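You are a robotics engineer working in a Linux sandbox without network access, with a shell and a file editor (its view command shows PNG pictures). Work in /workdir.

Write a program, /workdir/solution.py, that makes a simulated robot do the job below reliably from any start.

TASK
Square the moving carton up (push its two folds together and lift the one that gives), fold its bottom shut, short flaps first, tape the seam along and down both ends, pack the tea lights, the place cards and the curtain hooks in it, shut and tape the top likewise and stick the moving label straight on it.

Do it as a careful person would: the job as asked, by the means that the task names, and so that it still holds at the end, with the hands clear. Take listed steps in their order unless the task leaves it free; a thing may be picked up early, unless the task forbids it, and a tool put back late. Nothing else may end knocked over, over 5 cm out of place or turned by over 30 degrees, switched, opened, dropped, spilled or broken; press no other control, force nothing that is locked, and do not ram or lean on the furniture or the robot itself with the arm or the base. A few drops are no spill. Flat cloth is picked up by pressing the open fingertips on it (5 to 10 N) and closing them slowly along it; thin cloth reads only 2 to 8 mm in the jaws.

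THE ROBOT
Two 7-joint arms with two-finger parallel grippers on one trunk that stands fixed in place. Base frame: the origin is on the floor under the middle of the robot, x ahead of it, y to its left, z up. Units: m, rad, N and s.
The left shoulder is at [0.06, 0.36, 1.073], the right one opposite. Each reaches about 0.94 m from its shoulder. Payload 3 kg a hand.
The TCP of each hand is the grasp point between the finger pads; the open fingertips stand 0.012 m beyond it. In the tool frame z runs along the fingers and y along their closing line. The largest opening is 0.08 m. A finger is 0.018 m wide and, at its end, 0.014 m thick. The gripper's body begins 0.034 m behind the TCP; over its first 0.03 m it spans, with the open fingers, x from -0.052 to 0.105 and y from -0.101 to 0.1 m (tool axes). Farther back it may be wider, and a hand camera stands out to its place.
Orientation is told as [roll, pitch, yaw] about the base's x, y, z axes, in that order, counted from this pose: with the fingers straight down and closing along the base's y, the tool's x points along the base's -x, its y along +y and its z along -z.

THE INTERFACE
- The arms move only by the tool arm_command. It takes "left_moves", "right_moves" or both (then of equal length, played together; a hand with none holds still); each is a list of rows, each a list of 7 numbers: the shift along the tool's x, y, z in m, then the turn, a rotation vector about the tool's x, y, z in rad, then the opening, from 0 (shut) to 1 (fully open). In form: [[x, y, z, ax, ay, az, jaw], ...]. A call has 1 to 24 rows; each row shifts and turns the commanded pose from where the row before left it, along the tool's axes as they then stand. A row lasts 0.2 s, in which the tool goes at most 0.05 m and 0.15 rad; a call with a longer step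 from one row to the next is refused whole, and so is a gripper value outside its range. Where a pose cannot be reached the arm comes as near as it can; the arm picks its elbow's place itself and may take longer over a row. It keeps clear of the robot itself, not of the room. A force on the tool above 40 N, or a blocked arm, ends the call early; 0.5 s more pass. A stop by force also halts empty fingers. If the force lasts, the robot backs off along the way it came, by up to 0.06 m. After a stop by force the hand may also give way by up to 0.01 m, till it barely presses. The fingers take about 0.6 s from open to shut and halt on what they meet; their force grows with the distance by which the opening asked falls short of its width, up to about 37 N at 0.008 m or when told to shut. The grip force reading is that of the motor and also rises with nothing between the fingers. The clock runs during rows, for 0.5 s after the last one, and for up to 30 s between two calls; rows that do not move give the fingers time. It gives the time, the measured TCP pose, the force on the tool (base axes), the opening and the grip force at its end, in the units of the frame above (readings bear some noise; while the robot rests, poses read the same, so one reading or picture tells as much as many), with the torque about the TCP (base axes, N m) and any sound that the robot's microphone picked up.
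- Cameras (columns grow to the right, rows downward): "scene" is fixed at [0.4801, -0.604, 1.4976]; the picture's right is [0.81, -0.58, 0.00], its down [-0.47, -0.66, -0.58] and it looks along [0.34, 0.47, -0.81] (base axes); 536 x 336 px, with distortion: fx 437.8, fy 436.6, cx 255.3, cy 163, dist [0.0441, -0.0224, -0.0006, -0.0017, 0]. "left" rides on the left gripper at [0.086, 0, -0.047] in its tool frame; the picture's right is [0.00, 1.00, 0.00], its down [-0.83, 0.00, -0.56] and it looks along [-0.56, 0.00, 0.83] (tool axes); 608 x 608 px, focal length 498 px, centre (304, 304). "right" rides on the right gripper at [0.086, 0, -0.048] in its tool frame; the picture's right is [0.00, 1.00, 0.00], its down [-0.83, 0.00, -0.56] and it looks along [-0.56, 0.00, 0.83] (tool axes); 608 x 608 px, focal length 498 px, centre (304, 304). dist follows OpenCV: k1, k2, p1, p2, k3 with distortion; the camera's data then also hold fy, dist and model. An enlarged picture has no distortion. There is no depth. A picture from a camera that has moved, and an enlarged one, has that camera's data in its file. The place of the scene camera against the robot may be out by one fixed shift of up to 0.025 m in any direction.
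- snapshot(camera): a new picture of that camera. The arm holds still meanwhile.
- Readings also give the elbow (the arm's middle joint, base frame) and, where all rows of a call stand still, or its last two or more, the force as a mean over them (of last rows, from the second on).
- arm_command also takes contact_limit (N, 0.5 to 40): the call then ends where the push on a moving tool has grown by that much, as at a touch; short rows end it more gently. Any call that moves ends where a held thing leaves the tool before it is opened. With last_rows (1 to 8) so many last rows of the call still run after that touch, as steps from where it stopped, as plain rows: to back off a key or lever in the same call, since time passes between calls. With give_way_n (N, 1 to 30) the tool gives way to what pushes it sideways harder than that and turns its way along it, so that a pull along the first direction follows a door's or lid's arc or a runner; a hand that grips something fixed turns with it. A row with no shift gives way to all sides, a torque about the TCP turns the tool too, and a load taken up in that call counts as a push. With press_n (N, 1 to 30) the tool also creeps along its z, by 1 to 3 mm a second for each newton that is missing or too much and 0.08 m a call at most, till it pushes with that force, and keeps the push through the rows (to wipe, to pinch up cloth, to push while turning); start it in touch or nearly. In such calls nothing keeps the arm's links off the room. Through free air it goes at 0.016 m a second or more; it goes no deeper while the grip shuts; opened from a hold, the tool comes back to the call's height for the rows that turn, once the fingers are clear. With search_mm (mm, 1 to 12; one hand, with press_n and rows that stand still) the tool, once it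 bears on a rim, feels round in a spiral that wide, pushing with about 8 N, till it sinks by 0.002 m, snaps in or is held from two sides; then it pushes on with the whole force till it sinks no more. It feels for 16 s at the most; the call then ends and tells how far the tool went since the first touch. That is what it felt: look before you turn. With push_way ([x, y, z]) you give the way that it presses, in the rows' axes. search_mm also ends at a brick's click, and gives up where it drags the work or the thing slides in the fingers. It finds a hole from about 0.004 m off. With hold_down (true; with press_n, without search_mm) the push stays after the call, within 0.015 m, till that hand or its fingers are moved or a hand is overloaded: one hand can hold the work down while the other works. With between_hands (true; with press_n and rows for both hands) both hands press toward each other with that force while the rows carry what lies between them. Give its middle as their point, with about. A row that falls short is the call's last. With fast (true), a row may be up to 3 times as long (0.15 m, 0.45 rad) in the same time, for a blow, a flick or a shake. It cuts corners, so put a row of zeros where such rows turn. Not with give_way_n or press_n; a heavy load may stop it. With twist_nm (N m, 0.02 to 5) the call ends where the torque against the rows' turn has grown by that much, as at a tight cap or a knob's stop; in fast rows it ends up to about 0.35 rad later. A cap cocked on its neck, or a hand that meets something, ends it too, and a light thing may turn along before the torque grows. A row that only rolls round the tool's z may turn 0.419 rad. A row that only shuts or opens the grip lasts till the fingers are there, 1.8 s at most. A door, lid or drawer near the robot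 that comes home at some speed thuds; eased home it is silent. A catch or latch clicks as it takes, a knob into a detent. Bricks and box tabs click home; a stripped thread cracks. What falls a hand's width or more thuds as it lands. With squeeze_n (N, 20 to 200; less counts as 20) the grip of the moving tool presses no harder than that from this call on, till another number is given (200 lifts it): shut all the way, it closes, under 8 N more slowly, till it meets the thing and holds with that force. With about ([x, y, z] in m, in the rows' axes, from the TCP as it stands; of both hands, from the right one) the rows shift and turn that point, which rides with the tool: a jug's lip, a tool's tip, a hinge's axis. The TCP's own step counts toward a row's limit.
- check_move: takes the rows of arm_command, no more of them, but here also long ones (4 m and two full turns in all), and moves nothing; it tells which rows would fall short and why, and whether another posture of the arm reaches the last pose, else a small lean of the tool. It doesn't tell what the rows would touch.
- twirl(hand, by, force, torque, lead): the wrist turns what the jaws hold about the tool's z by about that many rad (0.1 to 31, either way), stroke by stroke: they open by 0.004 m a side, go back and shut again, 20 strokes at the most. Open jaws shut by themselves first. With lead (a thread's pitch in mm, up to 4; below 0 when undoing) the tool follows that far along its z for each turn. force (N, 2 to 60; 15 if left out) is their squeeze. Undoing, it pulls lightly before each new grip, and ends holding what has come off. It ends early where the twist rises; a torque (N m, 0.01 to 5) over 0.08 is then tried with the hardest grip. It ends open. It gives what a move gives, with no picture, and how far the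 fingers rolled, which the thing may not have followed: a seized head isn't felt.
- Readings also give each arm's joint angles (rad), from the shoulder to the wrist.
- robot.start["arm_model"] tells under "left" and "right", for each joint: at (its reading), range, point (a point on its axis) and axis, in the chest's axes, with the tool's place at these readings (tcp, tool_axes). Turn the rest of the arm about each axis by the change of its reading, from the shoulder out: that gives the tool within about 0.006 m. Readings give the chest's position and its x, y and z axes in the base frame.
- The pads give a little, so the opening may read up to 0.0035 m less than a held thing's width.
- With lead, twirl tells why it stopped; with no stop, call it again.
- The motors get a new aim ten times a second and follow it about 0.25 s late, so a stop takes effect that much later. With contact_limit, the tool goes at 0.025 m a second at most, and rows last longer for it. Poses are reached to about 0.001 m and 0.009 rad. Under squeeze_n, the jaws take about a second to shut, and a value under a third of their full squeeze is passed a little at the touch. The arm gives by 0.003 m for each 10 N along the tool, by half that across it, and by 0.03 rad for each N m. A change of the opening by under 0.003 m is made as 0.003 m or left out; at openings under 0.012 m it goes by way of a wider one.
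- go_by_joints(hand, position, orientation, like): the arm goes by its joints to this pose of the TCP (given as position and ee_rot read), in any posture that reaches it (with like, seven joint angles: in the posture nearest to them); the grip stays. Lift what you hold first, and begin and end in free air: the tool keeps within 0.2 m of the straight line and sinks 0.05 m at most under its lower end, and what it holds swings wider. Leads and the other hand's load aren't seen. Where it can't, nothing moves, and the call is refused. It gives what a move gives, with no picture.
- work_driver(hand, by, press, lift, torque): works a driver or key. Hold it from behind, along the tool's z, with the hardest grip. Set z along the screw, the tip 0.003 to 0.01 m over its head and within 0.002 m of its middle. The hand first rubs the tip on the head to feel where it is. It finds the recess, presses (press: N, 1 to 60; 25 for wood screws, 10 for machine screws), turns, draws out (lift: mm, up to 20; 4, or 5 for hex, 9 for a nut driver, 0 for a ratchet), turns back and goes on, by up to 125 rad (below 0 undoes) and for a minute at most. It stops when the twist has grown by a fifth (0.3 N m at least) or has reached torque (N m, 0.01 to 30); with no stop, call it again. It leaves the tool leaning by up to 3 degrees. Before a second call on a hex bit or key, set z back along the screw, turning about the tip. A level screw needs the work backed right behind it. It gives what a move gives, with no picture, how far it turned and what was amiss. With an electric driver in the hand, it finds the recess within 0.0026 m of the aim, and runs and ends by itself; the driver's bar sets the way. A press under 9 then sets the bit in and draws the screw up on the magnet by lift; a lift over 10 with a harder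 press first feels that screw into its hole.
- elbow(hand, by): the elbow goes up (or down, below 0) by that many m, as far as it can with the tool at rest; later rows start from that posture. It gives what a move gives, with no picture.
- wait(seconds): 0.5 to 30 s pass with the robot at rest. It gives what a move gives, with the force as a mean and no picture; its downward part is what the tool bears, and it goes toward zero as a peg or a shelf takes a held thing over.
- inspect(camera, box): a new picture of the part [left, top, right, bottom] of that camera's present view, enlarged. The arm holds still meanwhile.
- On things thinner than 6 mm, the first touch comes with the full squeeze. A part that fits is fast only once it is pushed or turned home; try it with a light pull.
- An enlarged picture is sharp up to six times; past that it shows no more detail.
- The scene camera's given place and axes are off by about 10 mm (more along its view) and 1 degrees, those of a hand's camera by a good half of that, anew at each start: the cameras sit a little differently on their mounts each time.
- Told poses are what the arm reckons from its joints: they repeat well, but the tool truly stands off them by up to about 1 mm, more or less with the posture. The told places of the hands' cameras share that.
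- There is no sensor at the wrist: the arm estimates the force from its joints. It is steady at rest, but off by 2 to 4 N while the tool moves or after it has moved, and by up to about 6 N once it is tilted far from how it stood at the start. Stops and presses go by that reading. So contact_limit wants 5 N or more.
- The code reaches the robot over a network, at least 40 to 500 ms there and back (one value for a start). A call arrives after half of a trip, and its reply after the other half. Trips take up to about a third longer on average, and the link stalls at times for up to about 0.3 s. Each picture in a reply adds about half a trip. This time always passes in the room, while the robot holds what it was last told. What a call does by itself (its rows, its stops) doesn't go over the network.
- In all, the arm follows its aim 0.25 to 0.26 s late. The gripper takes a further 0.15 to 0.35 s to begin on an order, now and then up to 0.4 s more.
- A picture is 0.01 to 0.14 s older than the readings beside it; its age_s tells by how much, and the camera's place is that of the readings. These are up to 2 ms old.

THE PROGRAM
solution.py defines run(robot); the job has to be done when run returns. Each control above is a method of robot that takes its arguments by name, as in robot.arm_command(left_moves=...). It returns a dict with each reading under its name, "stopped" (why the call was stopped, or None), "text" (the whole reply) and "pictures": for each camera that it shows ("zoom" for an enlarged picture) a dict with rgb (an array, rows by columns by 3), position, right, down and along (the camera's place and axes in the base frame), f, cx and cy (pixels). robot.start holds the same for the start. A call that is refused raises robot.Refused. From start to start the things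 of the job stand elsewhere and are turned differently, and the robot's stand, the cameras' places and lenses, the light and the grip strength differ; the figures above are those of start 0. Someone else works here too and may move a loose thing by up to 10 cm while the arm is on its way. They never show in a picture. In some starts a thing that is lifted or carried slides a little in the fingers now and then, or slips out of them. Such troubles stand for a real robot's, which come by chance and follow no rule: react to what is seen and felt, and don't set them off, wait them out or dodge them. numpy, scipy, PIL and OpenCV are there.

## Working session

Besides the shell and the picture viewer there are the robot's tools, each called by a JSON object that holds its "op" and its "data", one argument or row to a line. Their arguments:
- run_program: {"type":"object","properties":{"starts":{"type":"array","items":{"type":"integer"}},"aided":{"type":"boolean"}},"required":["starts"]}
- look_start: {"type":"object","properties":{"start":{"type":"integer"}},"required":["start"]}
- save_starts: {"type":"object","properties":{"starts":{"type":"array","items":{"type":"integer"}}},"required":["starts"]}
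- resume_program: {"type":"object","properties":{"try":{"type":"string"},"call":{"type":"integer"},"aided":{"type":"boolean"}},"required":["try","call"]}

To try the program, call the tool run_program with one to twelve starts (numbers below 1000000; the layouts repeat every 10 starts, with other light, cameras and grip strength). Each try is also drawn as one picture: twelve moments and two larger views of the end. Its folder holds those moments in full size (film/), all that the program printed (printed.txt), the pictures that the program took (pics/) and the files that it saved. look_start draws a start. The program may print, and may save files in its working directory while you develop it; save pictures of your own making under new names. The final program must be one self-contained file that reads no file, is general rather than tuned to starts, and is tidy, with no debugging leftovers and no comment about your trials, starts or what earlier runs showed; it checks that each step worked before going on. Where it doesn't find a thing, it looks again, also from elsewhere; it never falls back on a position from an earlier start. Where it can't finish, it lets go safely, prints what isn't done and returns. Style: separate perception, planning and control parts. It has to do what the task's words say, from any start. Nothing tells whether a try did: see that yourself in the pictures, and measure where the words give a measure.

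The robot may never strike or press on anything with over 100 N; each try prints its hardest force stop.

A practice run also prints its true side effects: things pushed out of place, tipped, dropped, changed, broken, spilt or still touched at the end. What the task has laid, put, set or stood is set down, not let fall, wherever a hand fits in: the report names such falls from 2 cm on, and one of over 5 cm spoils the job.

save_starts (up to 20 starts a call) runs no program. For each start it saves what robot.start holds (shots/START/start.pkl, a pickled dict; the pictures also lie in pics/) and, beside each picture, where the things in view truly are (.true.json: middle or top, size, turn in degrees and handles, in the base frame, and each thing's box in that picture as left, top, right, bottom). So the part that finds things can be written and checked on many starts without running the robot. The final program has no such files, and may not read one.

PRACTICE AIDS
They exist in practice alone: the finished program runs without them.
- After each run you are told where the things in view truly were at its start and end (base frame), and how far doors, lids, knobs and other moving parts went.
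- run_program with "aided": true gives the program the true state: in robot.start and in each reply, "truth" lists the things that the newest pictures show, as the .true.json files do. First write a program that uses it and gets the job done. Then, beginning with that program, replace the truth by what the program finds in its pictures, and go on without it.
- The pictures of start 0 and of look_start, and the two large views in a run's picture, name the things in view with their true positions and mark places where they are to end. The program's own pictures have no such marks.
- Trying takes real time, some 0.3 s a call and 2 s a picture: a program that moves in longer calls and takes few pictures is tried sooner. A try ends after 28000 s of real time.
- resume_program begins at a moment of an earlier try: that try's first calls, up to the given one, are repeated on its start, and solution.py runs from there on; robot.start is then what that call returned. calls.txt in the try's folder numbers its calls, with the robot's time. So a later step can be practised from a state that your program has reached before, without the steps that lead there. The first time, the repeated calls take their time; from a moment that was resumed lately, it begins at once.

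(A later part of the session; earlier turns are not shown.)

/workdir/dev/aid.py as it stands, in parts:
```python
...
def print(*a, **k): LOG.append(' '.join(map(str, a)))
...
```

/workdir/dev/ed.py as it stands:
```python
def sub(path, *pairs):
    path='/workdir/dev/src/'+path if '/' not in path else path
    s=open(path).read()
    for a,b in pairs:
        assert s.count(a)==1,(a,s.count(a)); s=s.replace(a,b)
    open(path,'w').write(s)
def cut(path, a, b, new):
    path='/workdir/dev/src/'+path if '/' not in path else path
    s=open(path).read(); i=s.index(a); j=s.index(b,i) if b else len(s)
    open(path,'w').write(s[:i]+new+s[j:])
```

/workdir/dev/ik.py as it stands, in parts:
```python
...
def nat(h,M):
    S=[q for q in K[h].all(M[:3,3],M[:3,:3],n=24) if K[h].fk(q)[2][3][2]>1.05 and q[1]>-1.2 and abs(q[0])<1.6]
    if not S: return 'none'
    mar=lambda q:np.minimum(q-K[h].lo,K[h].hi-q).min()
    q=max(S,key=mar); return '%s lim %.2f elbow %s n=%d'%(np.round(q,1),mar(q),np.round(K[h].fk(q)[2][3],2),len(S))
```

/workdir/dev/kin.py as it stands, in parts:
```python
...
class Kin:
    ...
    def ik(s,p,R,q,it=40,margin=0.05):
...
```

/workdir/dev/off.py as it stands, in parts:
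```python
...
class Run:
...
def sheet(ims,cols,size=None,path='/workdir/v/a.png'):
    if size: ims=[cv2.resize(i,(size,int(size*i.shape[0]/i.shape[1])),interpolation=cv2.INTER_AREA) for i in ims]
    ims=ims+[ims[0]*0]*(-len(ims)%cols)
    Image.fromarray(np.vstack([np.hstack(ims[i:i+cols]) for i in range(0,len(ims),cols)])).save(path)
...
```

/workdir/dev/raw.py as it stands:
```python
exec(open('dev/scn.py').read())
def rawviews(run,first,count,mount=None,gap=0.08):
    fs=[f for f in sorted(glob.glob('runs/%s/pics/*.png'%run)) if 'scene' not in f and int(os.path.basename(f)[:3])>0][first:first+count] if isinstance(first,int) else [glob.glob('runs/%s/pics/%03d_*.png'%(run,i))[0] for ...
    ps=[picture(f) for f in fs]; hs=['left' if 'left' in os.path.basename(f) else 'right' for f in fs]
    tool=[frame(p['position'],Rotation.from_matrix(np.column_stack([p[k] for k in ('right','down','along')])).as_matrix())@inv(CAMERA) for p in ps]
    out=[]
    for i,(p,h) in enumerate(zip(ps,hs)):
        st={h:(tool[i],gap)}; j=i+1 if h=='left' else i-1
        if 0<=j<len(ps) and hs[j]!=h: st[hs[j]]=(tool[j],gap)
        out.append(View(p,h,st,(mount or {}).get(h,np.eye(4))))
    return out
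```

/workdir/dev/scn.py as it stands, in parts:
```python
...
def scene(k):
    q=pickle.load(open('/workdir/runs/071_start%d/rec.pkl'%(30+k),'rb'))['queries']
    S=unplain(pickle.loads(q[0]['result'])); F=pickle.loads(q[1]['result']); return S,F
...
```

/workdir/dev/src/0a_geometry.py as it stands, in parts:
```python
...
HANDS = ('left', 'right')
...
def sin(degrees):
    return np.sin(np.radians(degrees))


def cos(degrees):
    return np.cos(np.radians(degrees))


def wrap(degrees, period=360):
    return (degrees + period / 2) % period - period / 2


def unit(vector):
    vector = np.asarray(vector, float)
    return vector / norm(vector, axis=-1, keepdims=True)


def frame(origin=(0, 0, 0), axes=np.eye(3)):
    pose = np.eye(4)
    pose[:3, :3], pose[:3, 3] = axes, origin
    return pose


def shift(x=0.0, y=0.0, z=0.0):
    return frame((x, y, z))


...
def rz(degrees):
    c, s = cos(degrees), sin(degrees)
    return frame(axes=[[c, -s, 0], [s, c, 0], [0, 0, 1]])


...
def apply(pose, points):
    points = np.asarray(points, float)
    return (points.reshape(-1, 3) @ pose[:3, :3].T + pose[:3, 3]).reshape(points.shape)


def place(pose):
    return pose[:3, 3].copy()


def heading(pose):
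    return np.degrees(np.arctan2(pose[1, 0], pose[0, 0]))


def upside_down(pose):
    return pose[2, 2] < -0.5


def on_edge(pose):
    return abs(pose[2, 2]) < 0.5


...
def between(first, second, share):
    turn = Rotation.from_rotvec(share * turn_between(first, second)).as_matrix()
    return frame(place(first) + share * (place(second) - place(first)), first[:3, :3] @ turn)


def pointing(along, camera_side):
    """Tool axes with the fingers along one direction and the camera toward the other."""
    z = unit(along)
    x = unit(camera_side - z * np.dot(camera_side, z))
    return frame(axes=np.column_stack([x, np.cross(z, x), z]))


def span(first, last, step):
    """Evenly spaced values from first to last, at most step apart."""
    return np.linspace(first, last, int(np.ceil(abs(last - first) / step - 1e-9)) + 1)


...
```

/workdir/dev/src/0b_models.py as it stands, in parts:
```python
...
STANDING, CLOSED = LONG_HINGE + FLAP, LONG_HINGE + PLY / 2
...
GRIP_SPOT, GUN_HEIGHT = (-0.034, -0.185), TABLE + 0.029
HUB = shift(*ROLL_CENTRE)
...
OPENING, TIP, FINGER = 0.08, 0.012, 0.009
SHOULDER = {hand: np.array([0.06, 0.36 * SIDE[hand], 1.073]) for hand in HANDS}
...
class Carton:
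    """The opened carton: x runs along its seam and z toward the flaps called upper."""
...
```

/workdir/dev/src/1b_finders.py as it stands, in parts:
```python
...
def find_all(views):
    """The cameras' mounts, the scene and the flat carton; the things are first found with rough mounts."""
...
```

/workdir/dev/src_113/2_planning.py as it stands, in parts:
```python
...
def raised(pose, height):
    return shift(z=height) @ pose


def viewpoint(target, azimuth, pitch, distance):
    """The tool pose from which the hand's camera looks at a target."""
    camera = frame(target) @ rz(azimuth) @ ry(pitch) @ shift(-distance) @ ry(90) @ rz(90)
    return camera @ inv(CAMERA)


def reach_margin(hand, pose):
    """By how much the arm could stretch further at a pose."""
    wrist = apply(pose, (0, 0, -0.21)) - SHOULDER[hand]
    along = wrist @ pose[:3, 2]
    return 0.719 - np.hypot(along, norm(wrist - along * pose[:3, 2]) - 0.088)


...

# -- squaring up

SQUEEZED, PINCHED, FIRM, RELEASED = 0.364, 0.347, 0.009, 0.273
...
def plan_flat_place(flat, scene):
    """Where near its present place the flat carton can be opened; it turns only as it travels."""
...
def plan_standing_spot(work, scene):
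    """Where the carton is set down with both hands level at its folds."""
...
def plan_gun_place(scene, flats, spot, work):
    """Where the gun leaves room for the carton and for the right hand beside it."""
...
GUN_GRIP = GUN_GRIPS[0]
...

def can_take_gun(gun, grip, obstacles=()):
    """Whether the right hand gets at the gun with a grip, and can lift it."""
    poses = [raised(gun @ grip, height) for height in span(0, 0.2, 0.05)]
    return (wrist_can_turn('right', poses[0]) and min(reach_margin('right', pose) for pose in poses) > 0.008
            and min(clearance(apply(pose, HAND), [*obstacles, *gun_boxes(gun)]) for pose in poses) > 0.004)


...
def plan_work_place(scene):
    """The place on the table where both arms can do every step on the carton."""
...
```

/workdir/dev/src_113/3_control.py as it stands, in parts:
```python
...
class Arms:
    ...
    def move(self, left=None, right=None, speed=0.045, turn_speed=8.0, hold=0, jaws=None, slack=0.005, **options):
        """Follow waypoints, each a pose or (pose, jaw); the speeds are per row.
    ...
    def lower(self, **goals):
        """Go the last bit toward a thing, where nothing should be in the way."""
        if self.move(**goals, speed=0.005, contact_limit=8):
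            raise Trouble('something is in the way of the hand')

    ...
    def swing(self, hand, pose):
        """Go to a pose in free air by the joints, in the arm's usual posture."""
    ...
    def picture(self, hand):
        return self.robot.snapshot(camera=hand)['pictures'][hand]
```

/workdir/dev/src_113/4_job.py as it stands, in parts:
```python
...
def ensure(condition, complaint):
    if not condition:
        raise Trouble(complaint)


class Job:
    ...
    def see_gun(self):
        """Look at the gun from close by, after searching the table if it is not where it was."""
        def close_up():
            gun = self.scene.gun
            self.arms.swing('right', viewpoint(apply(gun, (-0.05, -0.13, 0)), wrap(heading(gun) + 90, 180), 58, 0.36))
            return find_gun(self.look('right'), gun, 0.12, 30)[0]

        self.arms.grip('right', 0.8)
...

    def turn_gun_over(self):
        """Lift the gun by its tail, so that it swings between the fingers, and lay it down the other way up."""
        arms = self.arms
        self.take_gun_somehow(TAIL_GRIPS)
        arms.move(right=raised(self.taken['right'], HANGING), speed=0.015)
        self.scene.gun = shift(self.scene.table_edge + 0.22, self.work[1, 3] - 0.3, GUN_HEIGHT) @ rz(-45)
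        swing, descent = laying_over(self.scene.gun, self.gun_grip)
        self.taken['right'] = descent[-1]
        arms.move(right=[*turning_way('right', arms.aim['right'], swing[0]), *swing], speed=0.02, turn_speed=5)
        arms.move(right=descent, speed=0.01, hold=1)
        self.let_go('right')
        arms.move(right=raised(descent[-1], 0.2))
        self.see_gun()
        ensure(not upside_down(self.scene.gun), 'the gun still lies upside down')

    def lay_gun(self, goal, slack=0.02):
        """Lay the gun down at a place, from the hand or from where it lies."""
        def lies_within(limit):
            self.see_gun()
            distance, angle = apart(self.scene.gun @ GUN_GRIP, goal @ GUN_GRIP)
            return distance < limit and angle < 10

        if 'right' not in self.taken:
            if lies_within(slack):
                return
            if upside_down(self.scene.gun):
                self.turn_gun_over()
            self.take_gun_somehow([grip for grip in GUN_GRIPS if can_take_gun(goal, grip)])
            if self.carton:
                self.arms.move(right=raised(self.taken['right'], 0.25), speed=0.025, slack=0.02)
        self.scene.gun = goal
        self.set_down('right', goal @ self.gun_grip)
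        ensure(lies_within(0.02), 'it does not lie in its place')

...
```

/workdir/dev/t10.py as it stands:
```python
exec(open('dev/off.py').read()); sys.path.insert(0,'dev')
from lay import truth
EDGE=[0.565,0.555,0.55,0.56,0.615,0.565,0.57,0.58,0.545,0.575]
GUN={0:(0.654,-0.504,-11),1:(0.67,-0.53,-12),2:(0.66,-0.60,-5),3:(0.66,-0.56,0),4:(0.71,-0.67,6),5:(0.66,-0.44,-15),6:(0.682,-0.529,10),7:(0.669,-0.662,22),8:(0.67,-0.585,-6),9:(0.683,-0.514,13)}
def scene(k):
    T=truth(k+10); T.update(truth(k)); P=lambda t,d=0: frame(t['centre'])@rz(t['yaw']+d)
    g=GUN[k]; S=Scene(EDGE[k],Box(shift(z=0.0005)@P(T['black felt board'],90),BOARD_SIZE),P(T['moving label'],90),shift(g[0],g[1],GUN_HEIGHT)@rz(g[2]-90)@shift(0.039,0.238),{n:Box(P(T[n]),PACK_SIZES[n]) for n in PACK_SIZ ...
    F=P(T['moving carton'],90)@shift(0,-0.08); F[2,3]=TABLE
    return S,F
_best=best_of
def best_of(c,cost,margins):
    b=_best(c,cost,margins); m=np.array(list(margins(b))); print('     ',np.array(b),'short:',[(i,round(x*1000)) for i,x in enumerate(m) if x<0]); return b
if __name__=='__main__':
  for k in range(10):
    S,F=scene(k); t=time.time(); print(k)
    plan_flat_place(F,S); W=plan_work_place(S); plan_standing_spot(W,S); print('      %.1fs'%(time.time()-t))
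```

View /workdir/v/a.png

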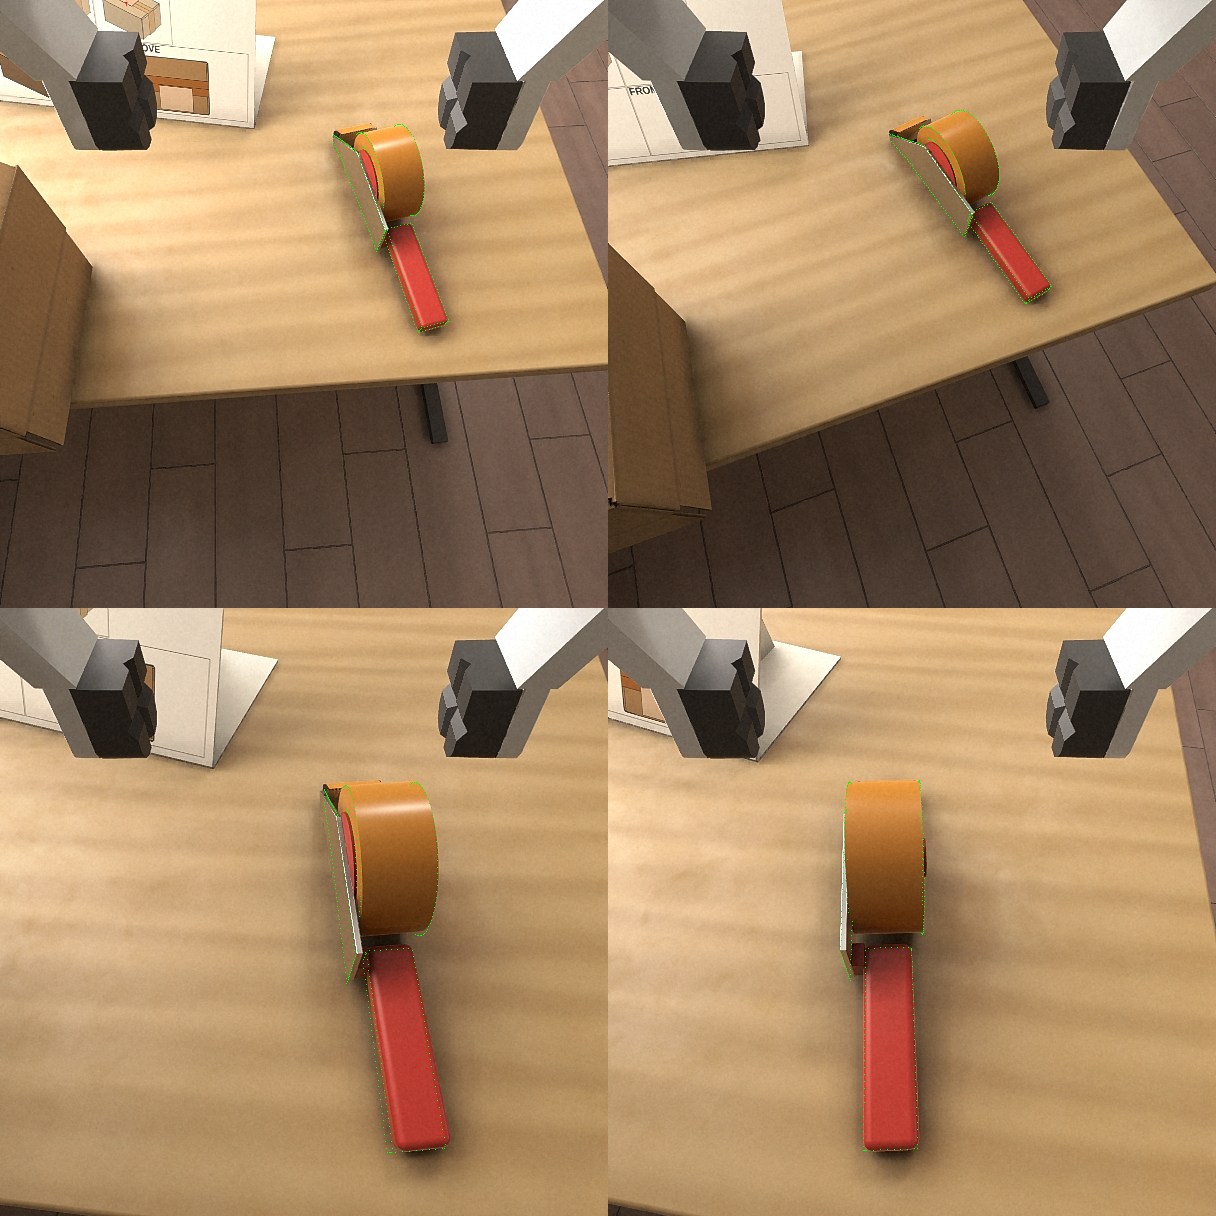

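```bash
cd /workdir; cat dev/rec.py; cat dev/aid.py | head -70
```

```text
import pickle
np.set_printoptions(precision=3, suppress=True, linewidth=170)
class Recorder:
    """dev only: logs pictures' places and the truth"""
    def __init__(s, robot):
        s._r = robot; s.start = robot.start; s.Refused = robot.Refused; s.truth = {}; s.log = []; s.calls = 0; s.tag = ''; s.fresh = {}
        s.note(robot.start); s.last = robot.start
    def note(s, r):
        for t in r.get('truth') or []:
            s.truth[t['name'].replace('moving carton ', '')] = t; s.fresh[t['name'].replace('moving carton ', '')] = s.calls
    def __getattr__(s, name):
        f = getattr(s._r, name)
        def call(**kw):
            r = f(**kw); s.calls += 1; s.note(r)
            if 'left_position' in r: s.last = r
            if name == 'snapshot':
                p = r['pictures'][kw['camera']]
                s.log.append(dict(call=s.calls, tag=s.tag, camera=kw['camera'], position=np.array(p['position']), truth=r.get('truth'), reply={k: v for k, v in s.last.items() if k not in ('pictures', 'truth', 'text', 'arm_model')}))
            return r
        return call
    def save(s, **more):
        pickle.dump(dict(log=s.log, **more), open('rec.pkl', 'wb'))
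import base64, traceback, builtins, sys, time
LOG = []
def print(*a, **k): LOG.append(' '.join(map(str, a)))
REC = None
def short(M): return '(%.3f %.3f %.3f|%.0f)' % (*place(M), heading(M))
def tpose(t, d=0): return frame(t['centre']) @ rz(t['yaw'] + d)
def near_yaw(M, guess): return M if guess is None or M[:3, 0] @ guess[:3, 0] > 0 else M @ rz(180)
def err(a, b, per=360): return '(%.0f %.0f %.1f)' % (*((place(a) - place(b))[:2] * 1000), wrap(heading(a) - heading(b), per))
def true_flat():
    F = tpose(REC.truth['moving carton'], 90) @ shift(0, -0.08); F[2, 3] = TABLE; return F
def true_gun():
    t = REC.truth['red tape gun']
    return frame(t['handles'][0]) @ rz(t['yaw'] - 90) @ shift(0.034, 0.2366)
def true_carton(guess):
    T = REC.truth; t = T['moving carton']; z = t['centre'][2]; bottom_up = z > 0.84
    recent = max(('left wall', 'right wall', 'back wall'), key=lambda k: REC.fresh.get(k, -1))
    th = T[recent]['now'] if recent != 'back wall' else 180 - T[recent]['now']
    if bottom_up:
        F = rz(t['yaw'] + 180); c = np.array(t['centre']) - WIDTH / 2 * apply(F, (cos(th), sin(th), 0))
    else:
        F = rz(wrap(t['yaw'], 180)); c = np.array(t['centre']) - WIDTH / 2 * apply(F, (cos(180 - th), sin(180 - th), 0)); th = 180 - th
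    c[2] = TABLE + (STANDING if bottom_up else CLOSED)
    C = Carton(near_yaw(frame(c) @ F, guess.pose), th, guess.upper, guess.lower); up = {}
    for k, f in T.items():
        if k.endswith('bottom flap' if bottom_up else 'top flap') and REC.fresh[k] >= REC.calls - 2:
            up[min(FLAPS, key=lambda i: norm(place(C.wall(i)[0])[:2] - f['pivot'][:2]))] = f['now']
    return C.folded(up), up
def plain(x):
    if isinstance(x, (Box, Carton, Scene)): return (type(x).__name__, {k: plain(v) for k, v in x.__dict__.items()})
    if isinstance(x, dict): return {k: plain(v) for k, v in x.items()}
    return x
def unplain(x):
    if isinstance(x, tuple) and len(x) == 2 and isinstance(x[0], str): return globals()[x[0]](**{k: unplain(v) for k, v in x[1].items()})
    if isinstance(x, dict): return {k: unplain(v) for k, v in x.items()}
    return x
def told(kind, views, guess, result, **more):
    REC.queries.append(dict(kind=kind, views=[v.index for v in views], guess=pickle.dumps(plain(guess)), result=pickle.dumps(plain(result)), **more))
SHARE = [0]; DEPTH = [0]
_require = require
def require(views, name, shape, others, least):
    SHARE[0] = support(views, shape, others); _require(views, name, shape, others, least)
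def pics(views): return 'p' + ','.join(str(v.index) for v in views)
def truth_of(name):
    key = {'flat carton': 'moving carton', 'tape gun': 'red tape gun', 'label': 'moving label'}.get(name, name)
    if key not in REC.truth or REC.fresh[key] < REC.calls - 2: return None
    return true_flat() if name == 'flat carton' else true_gun() if name == 'tape gun' else tpose(REC.truth[key], 90 * (name == 'label'))
_find = find
def find(views, name, guess, reach, turn, *a, **k):
    if DEPTH[0]: return _find(views, name, guess, reach, turn, *a, **k)
    T = truth_of(name); R = None
    try:
        R = _find(views, name, guess, reach, turn, *a, **k); return R
    except NotSeen:
        if name in LENIENT and reach < 0.02: return guess
        raise
    finally:
        told('find', views, guess, T, name=name, found=R, reach=reach, turn=turn, scale=views[0].rgb.shape[0] / 608)
        print('  %s %s r%.2f s%.2f' % (name, pics(views), reach, SHARE[0]), 'NOTSEEN' if R is None else 'moved ' + err(R, guess, 180), '' if T is None else 'err ' + err(guess if R is None else R, T, 180))
_find_all = find_all
def find_all(views):
    DEPTH[0] += 1
    try: m, S, F = _find_all(views)
    finally: DEPTH[0] -= 1
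    told('scene', views, None, S)
    if 'moving label' in REC.truth: print('  scene', 'edge %.3f' % S.table_edge, 'flat', err(F, true_flat()), 'gun', err(S.gun, true_gun()), 'label', err(S.label, tpose(REC.truth['moving label'], 90)), *(err(b.pose, tpose(REC.truth[n]), 180) for n, b in S.packs.items()))
    return m, S, F
_find_carton = find_carton
def find_carton(views, guess):
    C = None
    try: C = _find_carton(views, guess); return C
```

```bash
cd /workdir; sed -n 70,200p dev/aid.py; ls dev
```

```text
    try: C = _find_carton(views, guess); return C
    finally:
        line = '  carton %s s%.2f ' % (pics(views), SHARE[0]) + ('NOTSEEN' if C is None else '%s moved %s c%.0f %s' % (short(C.pose), err(C.pose, guess.pose), C.corner, np.round(C.upper).astype(int)))
        T, seen = true_carton(guess) if 'moving carton' in REC.truth else (None, {}); told('carton', views, guess, T, seen=seen, found=plain(C))
        if T is not None:
            c = C or guess; line += ' err %s c%+.0f %s tilt %s' % (err(c.pose, T.pose), c.corner - T.corner, [int(c.upper[i] - seen[i]) if i in seen else '' for i in FLAPS], REC.truth['moving carton']['tilt'])
        print(line)
_find_held_gun = find_held_gun
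def find_held_gun(views, hand, grip):
    G = None; T = None; guess = hand @ inv(grip)
    try: G = _find_held_gun(views, hand, grip); return G
    finally:
        f = lambda G: 'NOTSEEN' if G is None else '%s %.1f' % (np.round(place(inv(guess) @ G) * 1000, 1), np.degrees(turn_between(guess, G))[0])
        if 'red tape gun' in REC.truth:
            t = REC.truth['red tape gun']; mk = lambda p: guess @ shift(-0.034, -0.185 + p[1], p[2]) @ rx(p[0] * 1000) @ shift(0.034, 0.185)
            T = mk(least_squares(lambda p: np.r_[apply(mk(p), (-0.034, -0.2366, 0)) - t['handles'][0], apply(mk(p), (-0.0512, -0.1431, 0)) - t['centre']], np.zeros(3)).x)
        told('held', views, guess, T, found=G); print('  held gun %s s%.2f' % (pics(views), SHARE[0]), f(G), '' if T is None else 'true ' + f(T))
_look = Job.look
def look(self, *hands, **k):
    views = _look(self, *hands, **k)
    for i, v in enumerate(views): v.index = len(REC.log) - len(views) + i
    return views
Job.look = look
_move = Arms.move
QLO, QHI = np.array([[-2.86234, 2.86234], [-1.72788, 1.72788], [-2.86234, 2.86234], [0.10472, 3.03687], [-2.86234, 2.86234], [-0.57596, 3.12414], [-3.64774, 2.07694]]).T
def move(self, *a, **k):
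    f = sys._getframe(1); inner = f.f_code.co_name
    while f.f_code.co_name in ('together', 'grip', 'move', 'lower'): f = f.f_back
    n = len(self.heard); r = None
    try: r = _move(self, *a, **k); return r
    finally:
        line = ' TOUCH' if r else ''
        for h in HANDS:
            F = self.force(h); e = (place(self.pose(h)) - place(self.aim[h])) * 1000
            if norm(F) > 6.5 or norm(e) > 3.5: line += ' %s F%s e%s' % (h[0], np.round(F).astype(int), np.round(e).astype(int))
            q = np.array(self.reply[h + '_joint angles']); m = np.minimum(q - QLO, QHI - q)
            if (h in k or h in (k.get('jaws') or ()) or len(a) == 2) and (m.min() < 0.12 or f.f_code.co_name == 'open_and_stand'): line += ' %s%s q%s' % (h[0], ' LIM%d' % (m.argmin() + 1) if m.min() < 0.12 else '', str(np.round(q, 1)).replace('  ', ' '))
            if inner == 'grip' and k['jaws'].get(h) == 0: line += ' gap %.4f' % self.gap(h)
        if f.f_code.co_name in SNAP:
            REC.snapshot(camera='scene'); t = REC.truth['moving carton']
            line += ' | p%d c%s y%.0f t%.0f w%s' % (len(REC.log), np.round(t['centre'], 3), t['yaw'], t['tilt'], [round(REC.truth[k]['now']) for k in ('left wall', 'right wall') if REC.fresh.get(k) == REC.calls])
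        if line or self.heard[n:]: print('   #%d %s:%d' % (REC.calls + CALL0, f.f_code.co_name, f.f_lineno), line, ' '.join(sorted(set(self.heard[n:].replace('heard:', ' ').replace(',', ' ').split()))))
Arms.move = move
_init = Trouble.__init__
def init(self, *a):
    _init(self, *a); f = sys._getframe(1); st = []
    while f and f.f_code.co_name not in ('persist', 'run'): st.append('%s:%d' % (f.f_code.co_name, f.f_lineno)); f = f.f_back
    if not isinstance(self, NotSeen): print('   !! #%d' % (REC.calls + CALL0), str(a[0])[:150], [s for s in st if not s.startswith(('move', 'together', 'ensure'))][:3], *(np.round(JOB.arms.reply[h + '_joint angles'], 1) for h in HANDS))
Trouble.__init__ = init
STATE_KEYS = ('mount', 'scene', 'flat', 'carton', 'work', 'standing_spot', 'packed', 'gun_home', 'gun_aside', 'gun_grip', 'taken')
LENIENT = ()
def finale(job): pass
def run(robot):
    global REC, JOB
    REC = Recorder(robot); REC.queries = []; JOB = job = Job(REC); states = {}; ok = True
    if STATE:
        st = pickle.loads(base64.b64decode(STATE)); job.arms.posture = st.pop('posture'); aim = st.pop('aim'); job.arms.aim = {h: aim[h] if apart(aim[h], job.arms.aim[h])[0] < 0.02 else job.arms.aim[h] for h in HANDS}; job.arms.jaw = st.pop('jaw'); REC.truth = {**st.pop('truth'), **REC.truth}; REC.fresh = {k: -9 for k in REC.truth}
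        for k, v in st.items(): setattr(job, k, unplain(v))
    def keep(i): states[i] = (REC.calls + CALL0, pickle.dumps(dict({k: plain(getattr(job, k)) for k in STATE_KEYS}, posture=job.arms.posture, aim=job.arms.aim, jaw=job.arms.jaw, truth=REC.truth)))
    try:
        for i, (name, step) in list(enumerate(job.steps()))[FIRST:LAST]:
            if i > FIRST: job.arms.wait(0.5)
            keep(i); REC.tag = name; print('== %d %s (call %d, %.0f s)' % (i, name, REC.calls + CALL0, job.arms.reply['time']))
            ok = job.persist(name, step)
            if not ok: job.give_up(); break
        if ok: job.arms.wait(0.5); keep(min(LAST, 22)); REC.tag = 'finale'; finale(job)
    except Exception as e:
        ok = False; print('CRASH', repr(e), [(f.name, f.lineno) for f in traceback.extract_tb(e.__traceback__)][1:][-4:])
    REC.save(mount=job.mount, states=states, queries=REC.queries); open('log.txt', 'w').write('\n'.join(LOG) + '\n')
    builtins.print('OK' if ok else 'FAILED', *[l[:90] for l in LOG if l.startswith(('Could', 'CRASH', 'The'))][:5], sep=' | ')
aid.py
base0.py
build.py
cal
cf.py
e1.py
e2.py
e3.py
e4.py
ed.py
edge.py
fin.py
final_113.py
gl.sh
gs.py
gunlog.py
hard1.pkl
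hard2.pkl
ik.py
kin.py
lay.py
lib1.py
lib2.py
lint.py
mont.py
off.py
old_views.py
one.py
packcases1.pkl
packcases2.pkl
raw.py
rec.py
scn.py
show.py
src
src_080
src_085
src_092
src_096
src_097
src_102
src_107
src_112
src_113
sv.py
t1.py
t10.py
t11.py
t12.py
t13.py
t14.py
t15.py
t16.py
t17.py
t18.py
t19.py
t2.py
t20.py
t21.py
t22.py
t23.py
t24.py
t25.py
t26.py
t27.py
t28.py
t29.py
t3.py
t30.py
t31.py
t32.py
t33.py
t34.py
t35.py
t36.py
t37.py
t38.py
t39.py
t4.py
t40.py
t41.py
t42.py
t43.py
t44.py
t45.py
t46.py
t47.py
t48.py
t49.py
t5.py
t50.py
t51.py
t52.py
t53.py
t54.py
t55.py
t56.py
t6.py
t7.py
t8.py
t9.py
tilt.py
two.py
util.py
x1.py
x2.py
x3.py
x4.py
x5.py
x6.py
x7.py
x8.py
```

```bash
cd /workdir; export OMP_NUM_THREADS=1 OPENBLAS_NUM_THREADS=1; cat > /tmp/e.py <<'E'
exec(open('dev/ed.py').read())
sub('2_planning.py',('''def can_take_gun(''','''def tipping_way(top, side, reach):
    """The way of shut fingertips that push the top of a standing thing to one side, and on past it by some reach."""
    outward = unit((top - SHOULDER['right']) * (1, 1, 0))
    axes = pointing(outward * sin(30) - Z * cos(30), -outward) @ shift(z=-TIP)
    spots = (-0.06, 0.2), (-0.06, 0), (reach, 0), (reach, 0.2)
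    return [frame(top + across * side + height * Z) @ axes for across, height in spots]


def can_take_gun('''))
sub('4_job.py',('''    # -- squaring up
''','''    def tip_over(self, top, side, reach):
        """Push a thing that stands on edge slowly to one side, till it lies flat again."""
        above, beside, beyond, away = tipping_way(top, side, reach)
        self.arms.swing('right', above)
        self.arms.move(right=between(above, beside, 0.7), jaws={'right': 0.0})
        self.arms.lower(right=beside)
        self.arms.move(right=beyond, speed=0.004, hold=3)
        self.arms.move(right=away)

    # -- squaring up
'''),
("""            gun = self.scene.gun
            self.arms.swing('right', viewpoint(apply(gun, (-0.05, -0.13, 0)), wrap(heading(gun) + 90, 180), 58, 0.36))
""","""            gun = self.scene.gun
            along = wrap(heading(gun @ rz(90)), 180)
            self.arms.swing('right', viewpoint(apply(gun, (-0.05, -0.13, 0)), along, 58, 0.36))
"""),
('''    def turn_gun_over(self):
''','''    def tip_gun_over(self):
        """Tip the gun, which stands on edge, onto its plate."""
        gun = self.scene.gun
        hub, side = place(gun @ HUB), -gun[:3, 2]
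        self.tip_over(hub + 0.04 * Z, side, 0.05)
        self.scene.gun = shift(*(hub + 0.09 * side)[:2], GUN_HEIGHT) @ rz(heading(gun @ rz(90)) - 90) @ inv(HUB)
        self.see_gun()
        ensure(not on_edge(self.scene.gun), 'the gun still stands on edge')

    def turn_gun_over(self):
'''),
("""            if upside_down(self.scene.gun):
                self.turn_gun_over()
""","""            if on_edge(self.scene.gun):
                self.tip_gun_over()
            if upside_down(self.scene.gun):
                self.turn_gun_over()
"""))
E
python3 /tmp/e.py; cat > dev/mk.py <<'E'
"""mk.py RUN NAME CALL STEP [python that changes st] -> runs/NAME/rec.pkl with a state for a final-build run"""
exec(open('dev/raw.py').read())
def plain(x):
    if isinstance(x, (Box, Carton, Scene)): return (type(x).__name__, {k: plain(v) for k, v in x.__dict__.items()})
    if isinstance(x, dict): return {k: plain(v) for k, v in x.items()}
    return x
run,name,call,step=sys.argv[1:5]; mount,S,F=find_all(rawviews(run,0,12)); W=plan_work_place(S); P=plan_standing_spot(W,S); G=plan_flat_place(F,S); A=plan_gun_place(S,[F,G],P,W)
st=dict(mount=mount,scene=S,flat=G,carton=Carton(W@shift(z=STANDING),upper=(86,86,51,51)),work=W,standing_spot=P,packed={},gun_home=S.gun,gun_aside=A,gun_grip=GUN_GRIP,taken={}); S.gun=A
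if len(sys.argv)>5: exec(sys.argv[5])
st=dict(plain(st),posture={'left':[0.079,0.079,0.051,1.941,-0.005,1.121,0.131],'right':[0.269,-0.19,0.115,2.417,0.028,0.913,0.365]},aim={h:np.eye(4) for h in HANDS},jaw={h:0.8 for h in HANDS},truth={})
os.makedirs('runs/'+name,exist_ok=True); pickle.dump(dict(states={int(step):(int(call),pickle.dumps(st))}),open('runs/%s/rec.pkl'%name,'wb'))
E
python3 dev/mk.py 113_start104 f104 149 8; python3 dev/build.py from=f104:8 last=10 extra=dev/gunlog.py
```

```text
resume f104 call 149
```

{"op": "resume_program", "data": {
  "try": "113_start104",
  "call": 147,
  "aided": true
}}

```text
start 104: the program ran to its end; ended at 579 s after 106 calls; force stops 0; side effects: none; picture: runs/114_start104/film.png
truly, at the start (base frame, m): moving carton middle [0.797, -0.275, 0.742], turned -94.0 degrees; tea lights middle [0.705, -0.086, 0.77], turned -3.0 degrees; moving carton inside top [0.752, -0.272, 0.823], turned -94.0 degrees; place cards middle [0.674, 0.031, 0.764], turned -89.0 degrees; curtain hooks middle [0.759, 0.034, 0.766], turned -80.0 degrees; moving label middle [0.893, -0.003, 0.824], turned -85.0 degrees; moving carton back bottom flap middle [0.695, -0.428, 0.751], turned to 0.0 degrees (shut 90.0, open 0.0); black felt board middle [0.812, -0.001, 0.744], turned -85.0 degrees; moving carton right bottom flap middle [0.697, -0.459, 0.745], turned to -0.0 degrees (shut 90.0, open 0.0); moving carton front bottom flap middle [0.705, -0.269, 0.742], turned to 0.0 degrees (shut 90.0, open 0.0); moving carton left bottom flap middle [0.711, -0.239, 0.748], turned to 0.0 degrees (shut 90.0, open 0.0); red t-shirt middle [0.858, 0.428, 0.772], its own corners (two of the hem, then the upper outer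 ends) [[0.779, 0.423, 0.741], [0.851, 0.432, 0.741], [0.907, 0.329, 0.741], [0.803, 0.505, 0.741]], the middle of its top edge [0.942, 0.405, 0.745], 20% lying open; label feeder middle [0.919, -0.001, 0.786], turned -85.0 degrees; moving carton back wall middle [0.786, -0.435, 0.751], turned to 178.0 degrees (shut 90.0, open 0.0); moving carton left wall middle [0.799, -0.245, 0.748], turned to 2.0 degrees (shut 90.0, open 0.0)
truly, at the end (base frame, m): moving carton middle [0.669, -0.203, 0.871], turned 178.0 degrees; tea lights middle [0.705, -0.086, 0.77], turned -3.0 degrees; place cards middle [0.674, 0.031, 0.764], turned -89.0 degrees; curtain hooks middle [0.759, 0.034, 0.766], turned -80.0 degrees; moving label middle [0.893, -0.003, 0.824], turned -85.0 degrees; red tape gun middle [0.807, -0.743, 0.786], turned 12.0 degrees; moving carton front bottom flap middle [0.668, -0.235, 0.947], turned to 51.8 degrees (shut 90.0, open 0.0); moving carton right bottom flap middle [0.598, -0.28, 0.919], turned to 88.7 degrees (shut 90.0, open 0.0); moving carton back bottom flap middle [0.669, -0.335, 0.948], turned to 50.1 degrees (shut 90.0, open 0.0); moving carton right wall middle [0.557, -0.28, 0.871], turned to 92.0 degrees (shut 90.0, open 0.0); moving carton left bottom flap middle [0.74, -0.289, 0.919], turned to 88.7 degrees (shut 90.0, open 0.0); moving carton back wall middle [0.668, -0.367, 0.871], turned to 88.0 degrees (shut 90.0, open 0.0)
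truly, parts that move: moving carton back bottom flap turns from 90 (shut) to 0 (open) degrees: 0 at the start, -4.3 to 86 on the way, 50.1 at the end; moving carton right bottom flap turns from 90 (shut) to 0 (open) degrees: -0 at the start, -0 to 97.2 on the way, 88.7 at the end; moving carton front bottom flap turns from 90 (shut) to 0 (open) degrees: 0 at the start, -0.3 to 89.2 on the way, 51.8 at the end; moving carton left bottom flap turns from 90 (shut) to 0 (open) degrees: 0 at the start, 0 to 97.5 on the way, 88.7 at the end; moving carton back wall turns from 90 (shut) to 0 (open) degrees: 178 at the start, 45 to 178 on the way, 88 at the end; moving carton left wall turns from 90 (shut) to 0 (open) degrees: 2 at the start, 2 to 135 on the way, 92 at the end; moving carton back top flap turns from 90 (shut) to 0 (open) degrees: 0 at the start, -0.5 to 4.3 on the way, 0.9 at the end; moving carton front top flap turns from 90 (shut) to 0 (open) degrees: 0 at the start, -1 to 2.2 on the way, 1.3 at the end
FAILED | Could not tape the bottom: the robot refused: it found no way there; nothing moved | Could not tape the bottom: the robot refused: it found no way there; nothing moved | Could not tape the bottom: the robot refused: it found no way there; nothing moved | Could not tape the bottom: the robot refused: it found no way there; nothing moved | Could not tape the bottom: the robot refused: it found no way there; nothing moved
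```

```bash
cd /workdir; head -14 runs/114_start104/log.txt | cut -c1-220; cat dev/ik.py | head -50
```

```text
== 8 tape the bottom (call 149, 418 s)
  tape gun p0 r0.12 s0.29 NOTSEEN err (-122 88 -5.3)
  tape gun p1,2,3 r0.40 s0.31 NOTSEEN 
  tape gun p1,2,3 r0.40 s0.45 moved (88 -280 -80.4) 
  tape gun p1,2,3 r0.40 s0.76 moved (81 -256 -78.8) 
  tape gun p1,2,3 r0.40 s0.38 NOTSEEN 
  tape gun p4 r0.12 s0.72 moved (-0 -0 0.0) err (-116 9 89.2)
  tape gun p5 r0.12 s0.71 moved (-0 0 0.2) err (-117 9 89.3)
   !! #163 the robot refused: it found no way there; nothing moved ['_order:1379', 'swing:1487', 'tip_over:1692'] [ 0.2  0.2  0.5  1.5 -0.1  1.3 -0.2] [-0.5  0.9 -0.1  0.8  0.   1.5 -0.8]
Could not tape the bottom: the robot refused: it found no way there; nothing moved
  carton p6,7 s0.59 (0.669 -0.284 0.871|-3) moved (-1 -4 -0.1) c93 [86 86 49 48] err (0 1 -0.6) c+1 [-2, -2, -2, -1] tilt 90
  tape gun p8 r0.12 s0.71 moved (1 -0 -0.2) err (-116 9 89.1)
  tape gun p9 r0.12 s0.70 moved (-0 -0 0.2) err (-116 9 89.3)
   !! #179 the robot refused: it found no way there; nothing moved ['_order:1379', 'swing:1487', 'tip_over:1692'] [ 0.4  0.2  0.4  1.5 -0.   1.3 -0.2] [-0.5  0.9 -0.1  0.8  0.   1.5 -0.8]
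import math
exec(open('/workdir/dev/t10.py').read().split("_best=")[0]); exec(open('/workdir/dev/kin.py').read())
_s=pickle.load(open('/workdir/shots/0/start.pkl','rb')); K={h:Kin(_s['arm_model'][h],np.array([0,0,1.073])) for h in HANDS}
def nat(h,M):
    S=[q for q in K[h].all(M[:3,3],M[:3,:3],n=24) if K[h].fk(q)[2][3][2]>1.05 and q[1]>-1.2 and abs(q[0])<1.6]
    if not S: return 'none'
    mar=lambda q:np.minimum(q-K[h].lo,K[h].hi-q).min()
    q=max(S,key=mar); return '%s lim %.2f elbow %s n=%d'%(np.round(q,1),mar(q),np.round(K[h].fk(q)[2][3],2),len(S))
```

```bash
cd /workdir; export OMP_NUM_THREADS=1 OPENBLAS_NUM_THREADS=1; cat > /tmp/e.py <<'E'
exec(open('dev/ed.py').read())
cut('2_planning.py','def tipping_way(','def can_take_gun(','''def tipping_way(top, side, travel):
    """Shut fingertips beside the top of a standing thing and past it, as steep as the right arm's reach allows."""
    outward = unit((top - SHOULDER['right']) * (1, 1, 0))
    ways = [[frame(top + across * side) @ pointing(outward * sin(lean) - Z * cos(lean), -outward) @ shift(z=-TIP)
             for across in (-0.06, travel)] for lean in span(10, 50, 5)]
    return max(ways, key=lambda way: min(0.025, *(reach_margin('right', raised(pose, 0.04)) for pose in way)))


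''')
cut('4_job.py','    def tip_over(','    # -- squaring up','''    def tip_over(self, top, side, travel):
        """Push a thing that stands on edge slowly to one side, till it lies flat again."""
        beside, beyond = tipping_way(top, side, travel)
        self.arms.swing('right', raised(beside, 0.04) @ shift(z=-0.22))
        self.arms.move(right=raised(beside, 0.04), jaws={'right': 0.0})
        self.arms.lower(right=beside)
        self.arms.move(right=beyond, speed=0.004, hold=3)
        self.arms.move(right=raised(beyond, 0.04) @ shift(z=-0.22))

''')
E
python3 /tmp/e.py; cat > /tmp/t.py <<'E'
exec(open('dev/ik.py').read())
for top in ((0.841,-0.736,0.84),(0.78,-0.6,0.84),(0.9,-0.5,0.84),(0.65,0.1,0.82)):
    w=tipping_way(np.array(top),np.array([-0.19,0.98,0]),0.05); print(top,'lean %.0f'%np.degrees(np.arccos(-w[0][2,2])))
    for p in (raised(w[0],0.04)@shift(z=-0.22),raised(w[0],0.04),w[1]): print('  %.3f'%reach_margin('right',p),nat('right',p))
E
python3 /tmp/t.py;  python3 dev/build.py from=f104:8 last=10 extra=dev/gunlog.py,dev/two.py snap=tip_over
```

```text
(0.841, -0.736, 0.84) lean 45
  0.186 [ 0.2  0.5 -0.7  1.8  1.2  0.3 -1. ] lim 0.84 elbow [ 0.28 -0.37  1.31] n=17
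  0.027 [-0.5  1.2  0.1  1.   0.   0.2 -0.1] lim 0.56 elbow [ 0.34 -0.52  1.12] n=18
  0.085 [-0.1  1.1 -0.4  1.3  1.2  0.1 -0.8] lim 0.65 elbow [ 0.37 -0.41  1.15] n=18
(0.78, -0.6, 0.84) lean 10
  0.052 [-0.5  0.5  0.1  1.2 -0.1  1.2 -0. ] lim 1.14 elbow [ 0.27 -0.46  1.3 ] n=15
  0.054 [-0.4  0.9  0.   1.3 -0.   0.8 -0.1] lim 0.85 elbow [ 0.33 -0.48  1.21] n=17
  0.108 [-0.3  0.8  0.   1.6 -0.   0.6  0.1] lim 0.97 elbow [ 0.33 -0.43  1.25] n=16
(0.9, -0.5, 0.84) lean 30
  0.123 [ 0.3  0.5 -0.7  1.6  0.6  0.6 -0.4] lim 1.20 elbow [ 0.28 -0.34  1.32] n=18
  0.030 [-0.2  1.1 -0.   1.   0.1  0.5 -0.1] lim 0.66 elbow [ 0.37 -0.43  1.15] n=18
  0.065 [-0.1  1.   0.   1.3 -0.2  0.3  0.2] lim 0.75 elbow [ 0.37 -0.4   1.18] n=19
(0.65, 0.1, 0.82) lean 10
  0.122 [ 1.   0.3 -0.5  1.7  0.2  1.  -0.2] lim 1.38 elbow [ 0.18 -0.23  1.35] n=17
  0.121 [ 0.6  0.7  0.   1.6 -0.   0.6 -0.1] lim 1.04 elbow [ 0.28 -0.22  1.27] n=17
  0.070 [ 0.7  0.9  0.   1.4 -0.   0.7  0.1] lim 0.82 elbow [ 0.29 -0.16  1.2 ] n=18
resume f104 call 149
```

{"op": "resume_program", "data": {
  "try": "113_start104",
  "call": 147,
  "aided": true
}}

```text
start 104: the program ran to its end; ended at 493 s after 41 calls; force stops 0; side effects: none; picture: runs/115_start104/film.png
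truly, at the start (base frame, m): moving carton middle [0.797, -0.275, 0.742], turned -94.0 degrees; tea lights middle [0.705, -0.086, 0.77], turned -3.0 degrees; moving carton inside top [0.752, -0.272, 0.823], turned -94.0 degrees; place cards middle [0.674, 0.031, 0.764], turned -89.0 degrees; curtain hooks middle [0.759, 0.034, 0.766], turned -80.0 degrees; moving label middle [0.893, -0.003, 0.824], turned -85.0 degrees; moving carton back bottom flap middle [0.695, -0.428, 0.751], turned to 0.0 degrees (shut 90.0, open 0.0); black felt board middle [0.812, -0.001, 0.744], turned -85.0 degrees; moving carton right bottom flap middle [0.697, -0.459, 0.745], turned to -0.0 degrees (shut 90.0, open 0.0); moving carton front bottom flap middle [0.705, -0.269, 0.742], turned to 0.0 degrees (shut 90.0, open 0.0); moving carton left bottom flap middle [0.711, -0.239, 0.748], turned to 0.0 degrees (shut 90.0, open 0.0); red t-shirt middle [0.858, 0.428, 0.772], its own corners (two of the hem, then the upper outer ends) [[0.779, 0.423, 0.741], [0.851, 0.432, 0.741], [0.907, 0.329, 0.741], [0.803, 0.505, 0.741]], the middle of its top edge [0.942, 0.405, 0.745], 20% lying open; label feeder middle [0.919, -0.001, 0.786], turned -85.0 degrees; moving carton back wall middle [0.786, -0.435, 0.751], turned to 178.0 degrees (shut 90.0, open 0.0); moving carton left wall middle [0.799, -0.245, 0.748], turned to 2.0 degrees (shut 90.0, open 0.0)
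truly, at the end (base frame, m): moving carton middle [0.669, -0.203, 0.871], turned 178.0 degrees; tea lights middle [0.705, -0.086, 0.77], turned -3.0 degrees; place cards middle [0.674, 0.031, 0.764], turned -89.0 degrees; curtain hooks middle [0.759, 0.034, 0.766], turned -80.0 degrees; moving label middle [0.893, -0.003, 0.824], turned -85.0 degrees; red tape gun middle [0.776, -0.658, 0.786], turned 43.0 degrees; moving carton front bottom flap middle [0.668, -0.235, 0.947], turned to 51.8 degrees (shut 90.0, open 0.0); moving carton right bottom flap middle [0.598, -0.28, 0.919], turned to 88.7 degrees (shut 90.0, open 0.0); moving carton back bottom flap middle [0.669, -0.335, 0.948], turned to 50.1 degrees (shut 90.0, open 0.0); moving carton back wall middle [0.668, -0.367, 0.871], turned to 88.0 degrees (shut 90.0, open 0.0); moving carton right wall middle [0.557, -0.28, 0.871], turned to 92.0 degrees (shut 90.0, open 0.0); moving carton left bottom flap middle [0.74, -0.289, 0.919], turned to 88.7 degrees (shut 90.0, open 0.0)
truly, parts that move: moving carton back bottom flap turns from 90 (shut) to 0 (open) degrees: 0 at the start, 0 to 50.1 on the way, 50.1 at the end; moving carton right bottom flap turns from 90 (shut) to 0 (open) degrees: -0 at the start, -0 to 88.7 on the way, 88.7 at the end; moving carton front bottom flap turns from 90 (shut) to 0 (open) degrees: 0 at the start, 0 to 51.8 on the way, 51.8 at the end; moving carton left bottom flap turns from 90 (shut) to 0 (open) degrees: 0 at the start, 0 to 88.7 on the way, 88.7 at the end; moving carton back wall turns from 90 (shut) to 0 (open) degrees: 178 at the start, 88 to 178 on the way, 88 at the end; moving carton left wall turns from 90 (shut) to 0 (open) degrees: 2 at the start,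 2 to 92 on the way, 92 at the end; moving carton right wall turns from 90 (shut) to 0 (open) degrees: 92 at the start, 92 to 92 on the way, 92 at the end; moving carton back top flap turns from 90 (shut) to 0 (open) degrees: 0.9 at the start, 0.9 to 0.9 on the way, 0.9 at the end
FAILED | Could not tape the bottom: the gun still stands on edge
```

```bash
cd /workdir; export OMP_NUM_THREADS=1 OPENBLAS_NUM_THREADS=1; tail -n +8 runs/115_start104/log.txt | cut -c1-220; cat dev/two.py; cat > /tmp/t.py <<'E'
exec(open('dev/scn.py').read())
R=Run('115_start104'); ims=[picture(e['file'])['rgb'] for e in R.log if e['camera']=='scene']; sheet(ims,3,440)
E
python3 /tmp/t.py
```

```text
  tape gun p5 r0.12 s0.68 moved (-2 -0 -0.0) err (-117 9 89.5)
   #166 tip_over:1693  | p7 c[ 0.669 -0.203  0.871] y178 t90 w[92] 
   #168 tip_over:1694  | p8 c[ 0.669 -0.203  0.871] y178 t90 w[92] 
   #171 tip_over:1695  | p9 c[ 0.669 -0.203  0.871] y178 t90 w[92] 
   #173 tip_over:1696  | p10 c[ 0.669 -0.203  0.871] y178 t90 w[92] 
  tape gun p10 r0.12 s0.27 NOTSEEN err (-83 -66 -31.5)
  tape gun p11,12,13 r0.40 s0.25 NOTSEEN err (-145 103 47.0)
  tape gun p11,12,13 r0.40 s0.34 NOTSEEN err (-145 103 47.0)
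  tape gun p11,12,13 r0.40 s0.71 moved (41 -153 -48.1) err (-104 -51 88.9)
  tape gun p11,12,13 r0.40 s0.37 NOTSEEN err (-145 103 -43.0)
  tape gun p14 r0.12 s0.73 moved (1 -1 0.2) err (-103 -52 89.1)
   !! #184 the gun still stands on edge ['tip_gun_over:1878', 'lay_gun:1906', 'tape:1987'] [ 0.2  0.2  0.5  1.5 -0.1  1.3 -0.2] [-1.   0.9  0.9  1.1 -0.7  1.4 -1. ]
Could not tape the bottom: the gun still stands on edge
ATTEMPTS = 1
_ens = ensure
def ensure(c, m):
    if 'slid too far' not in m: _ens(c, m)
```

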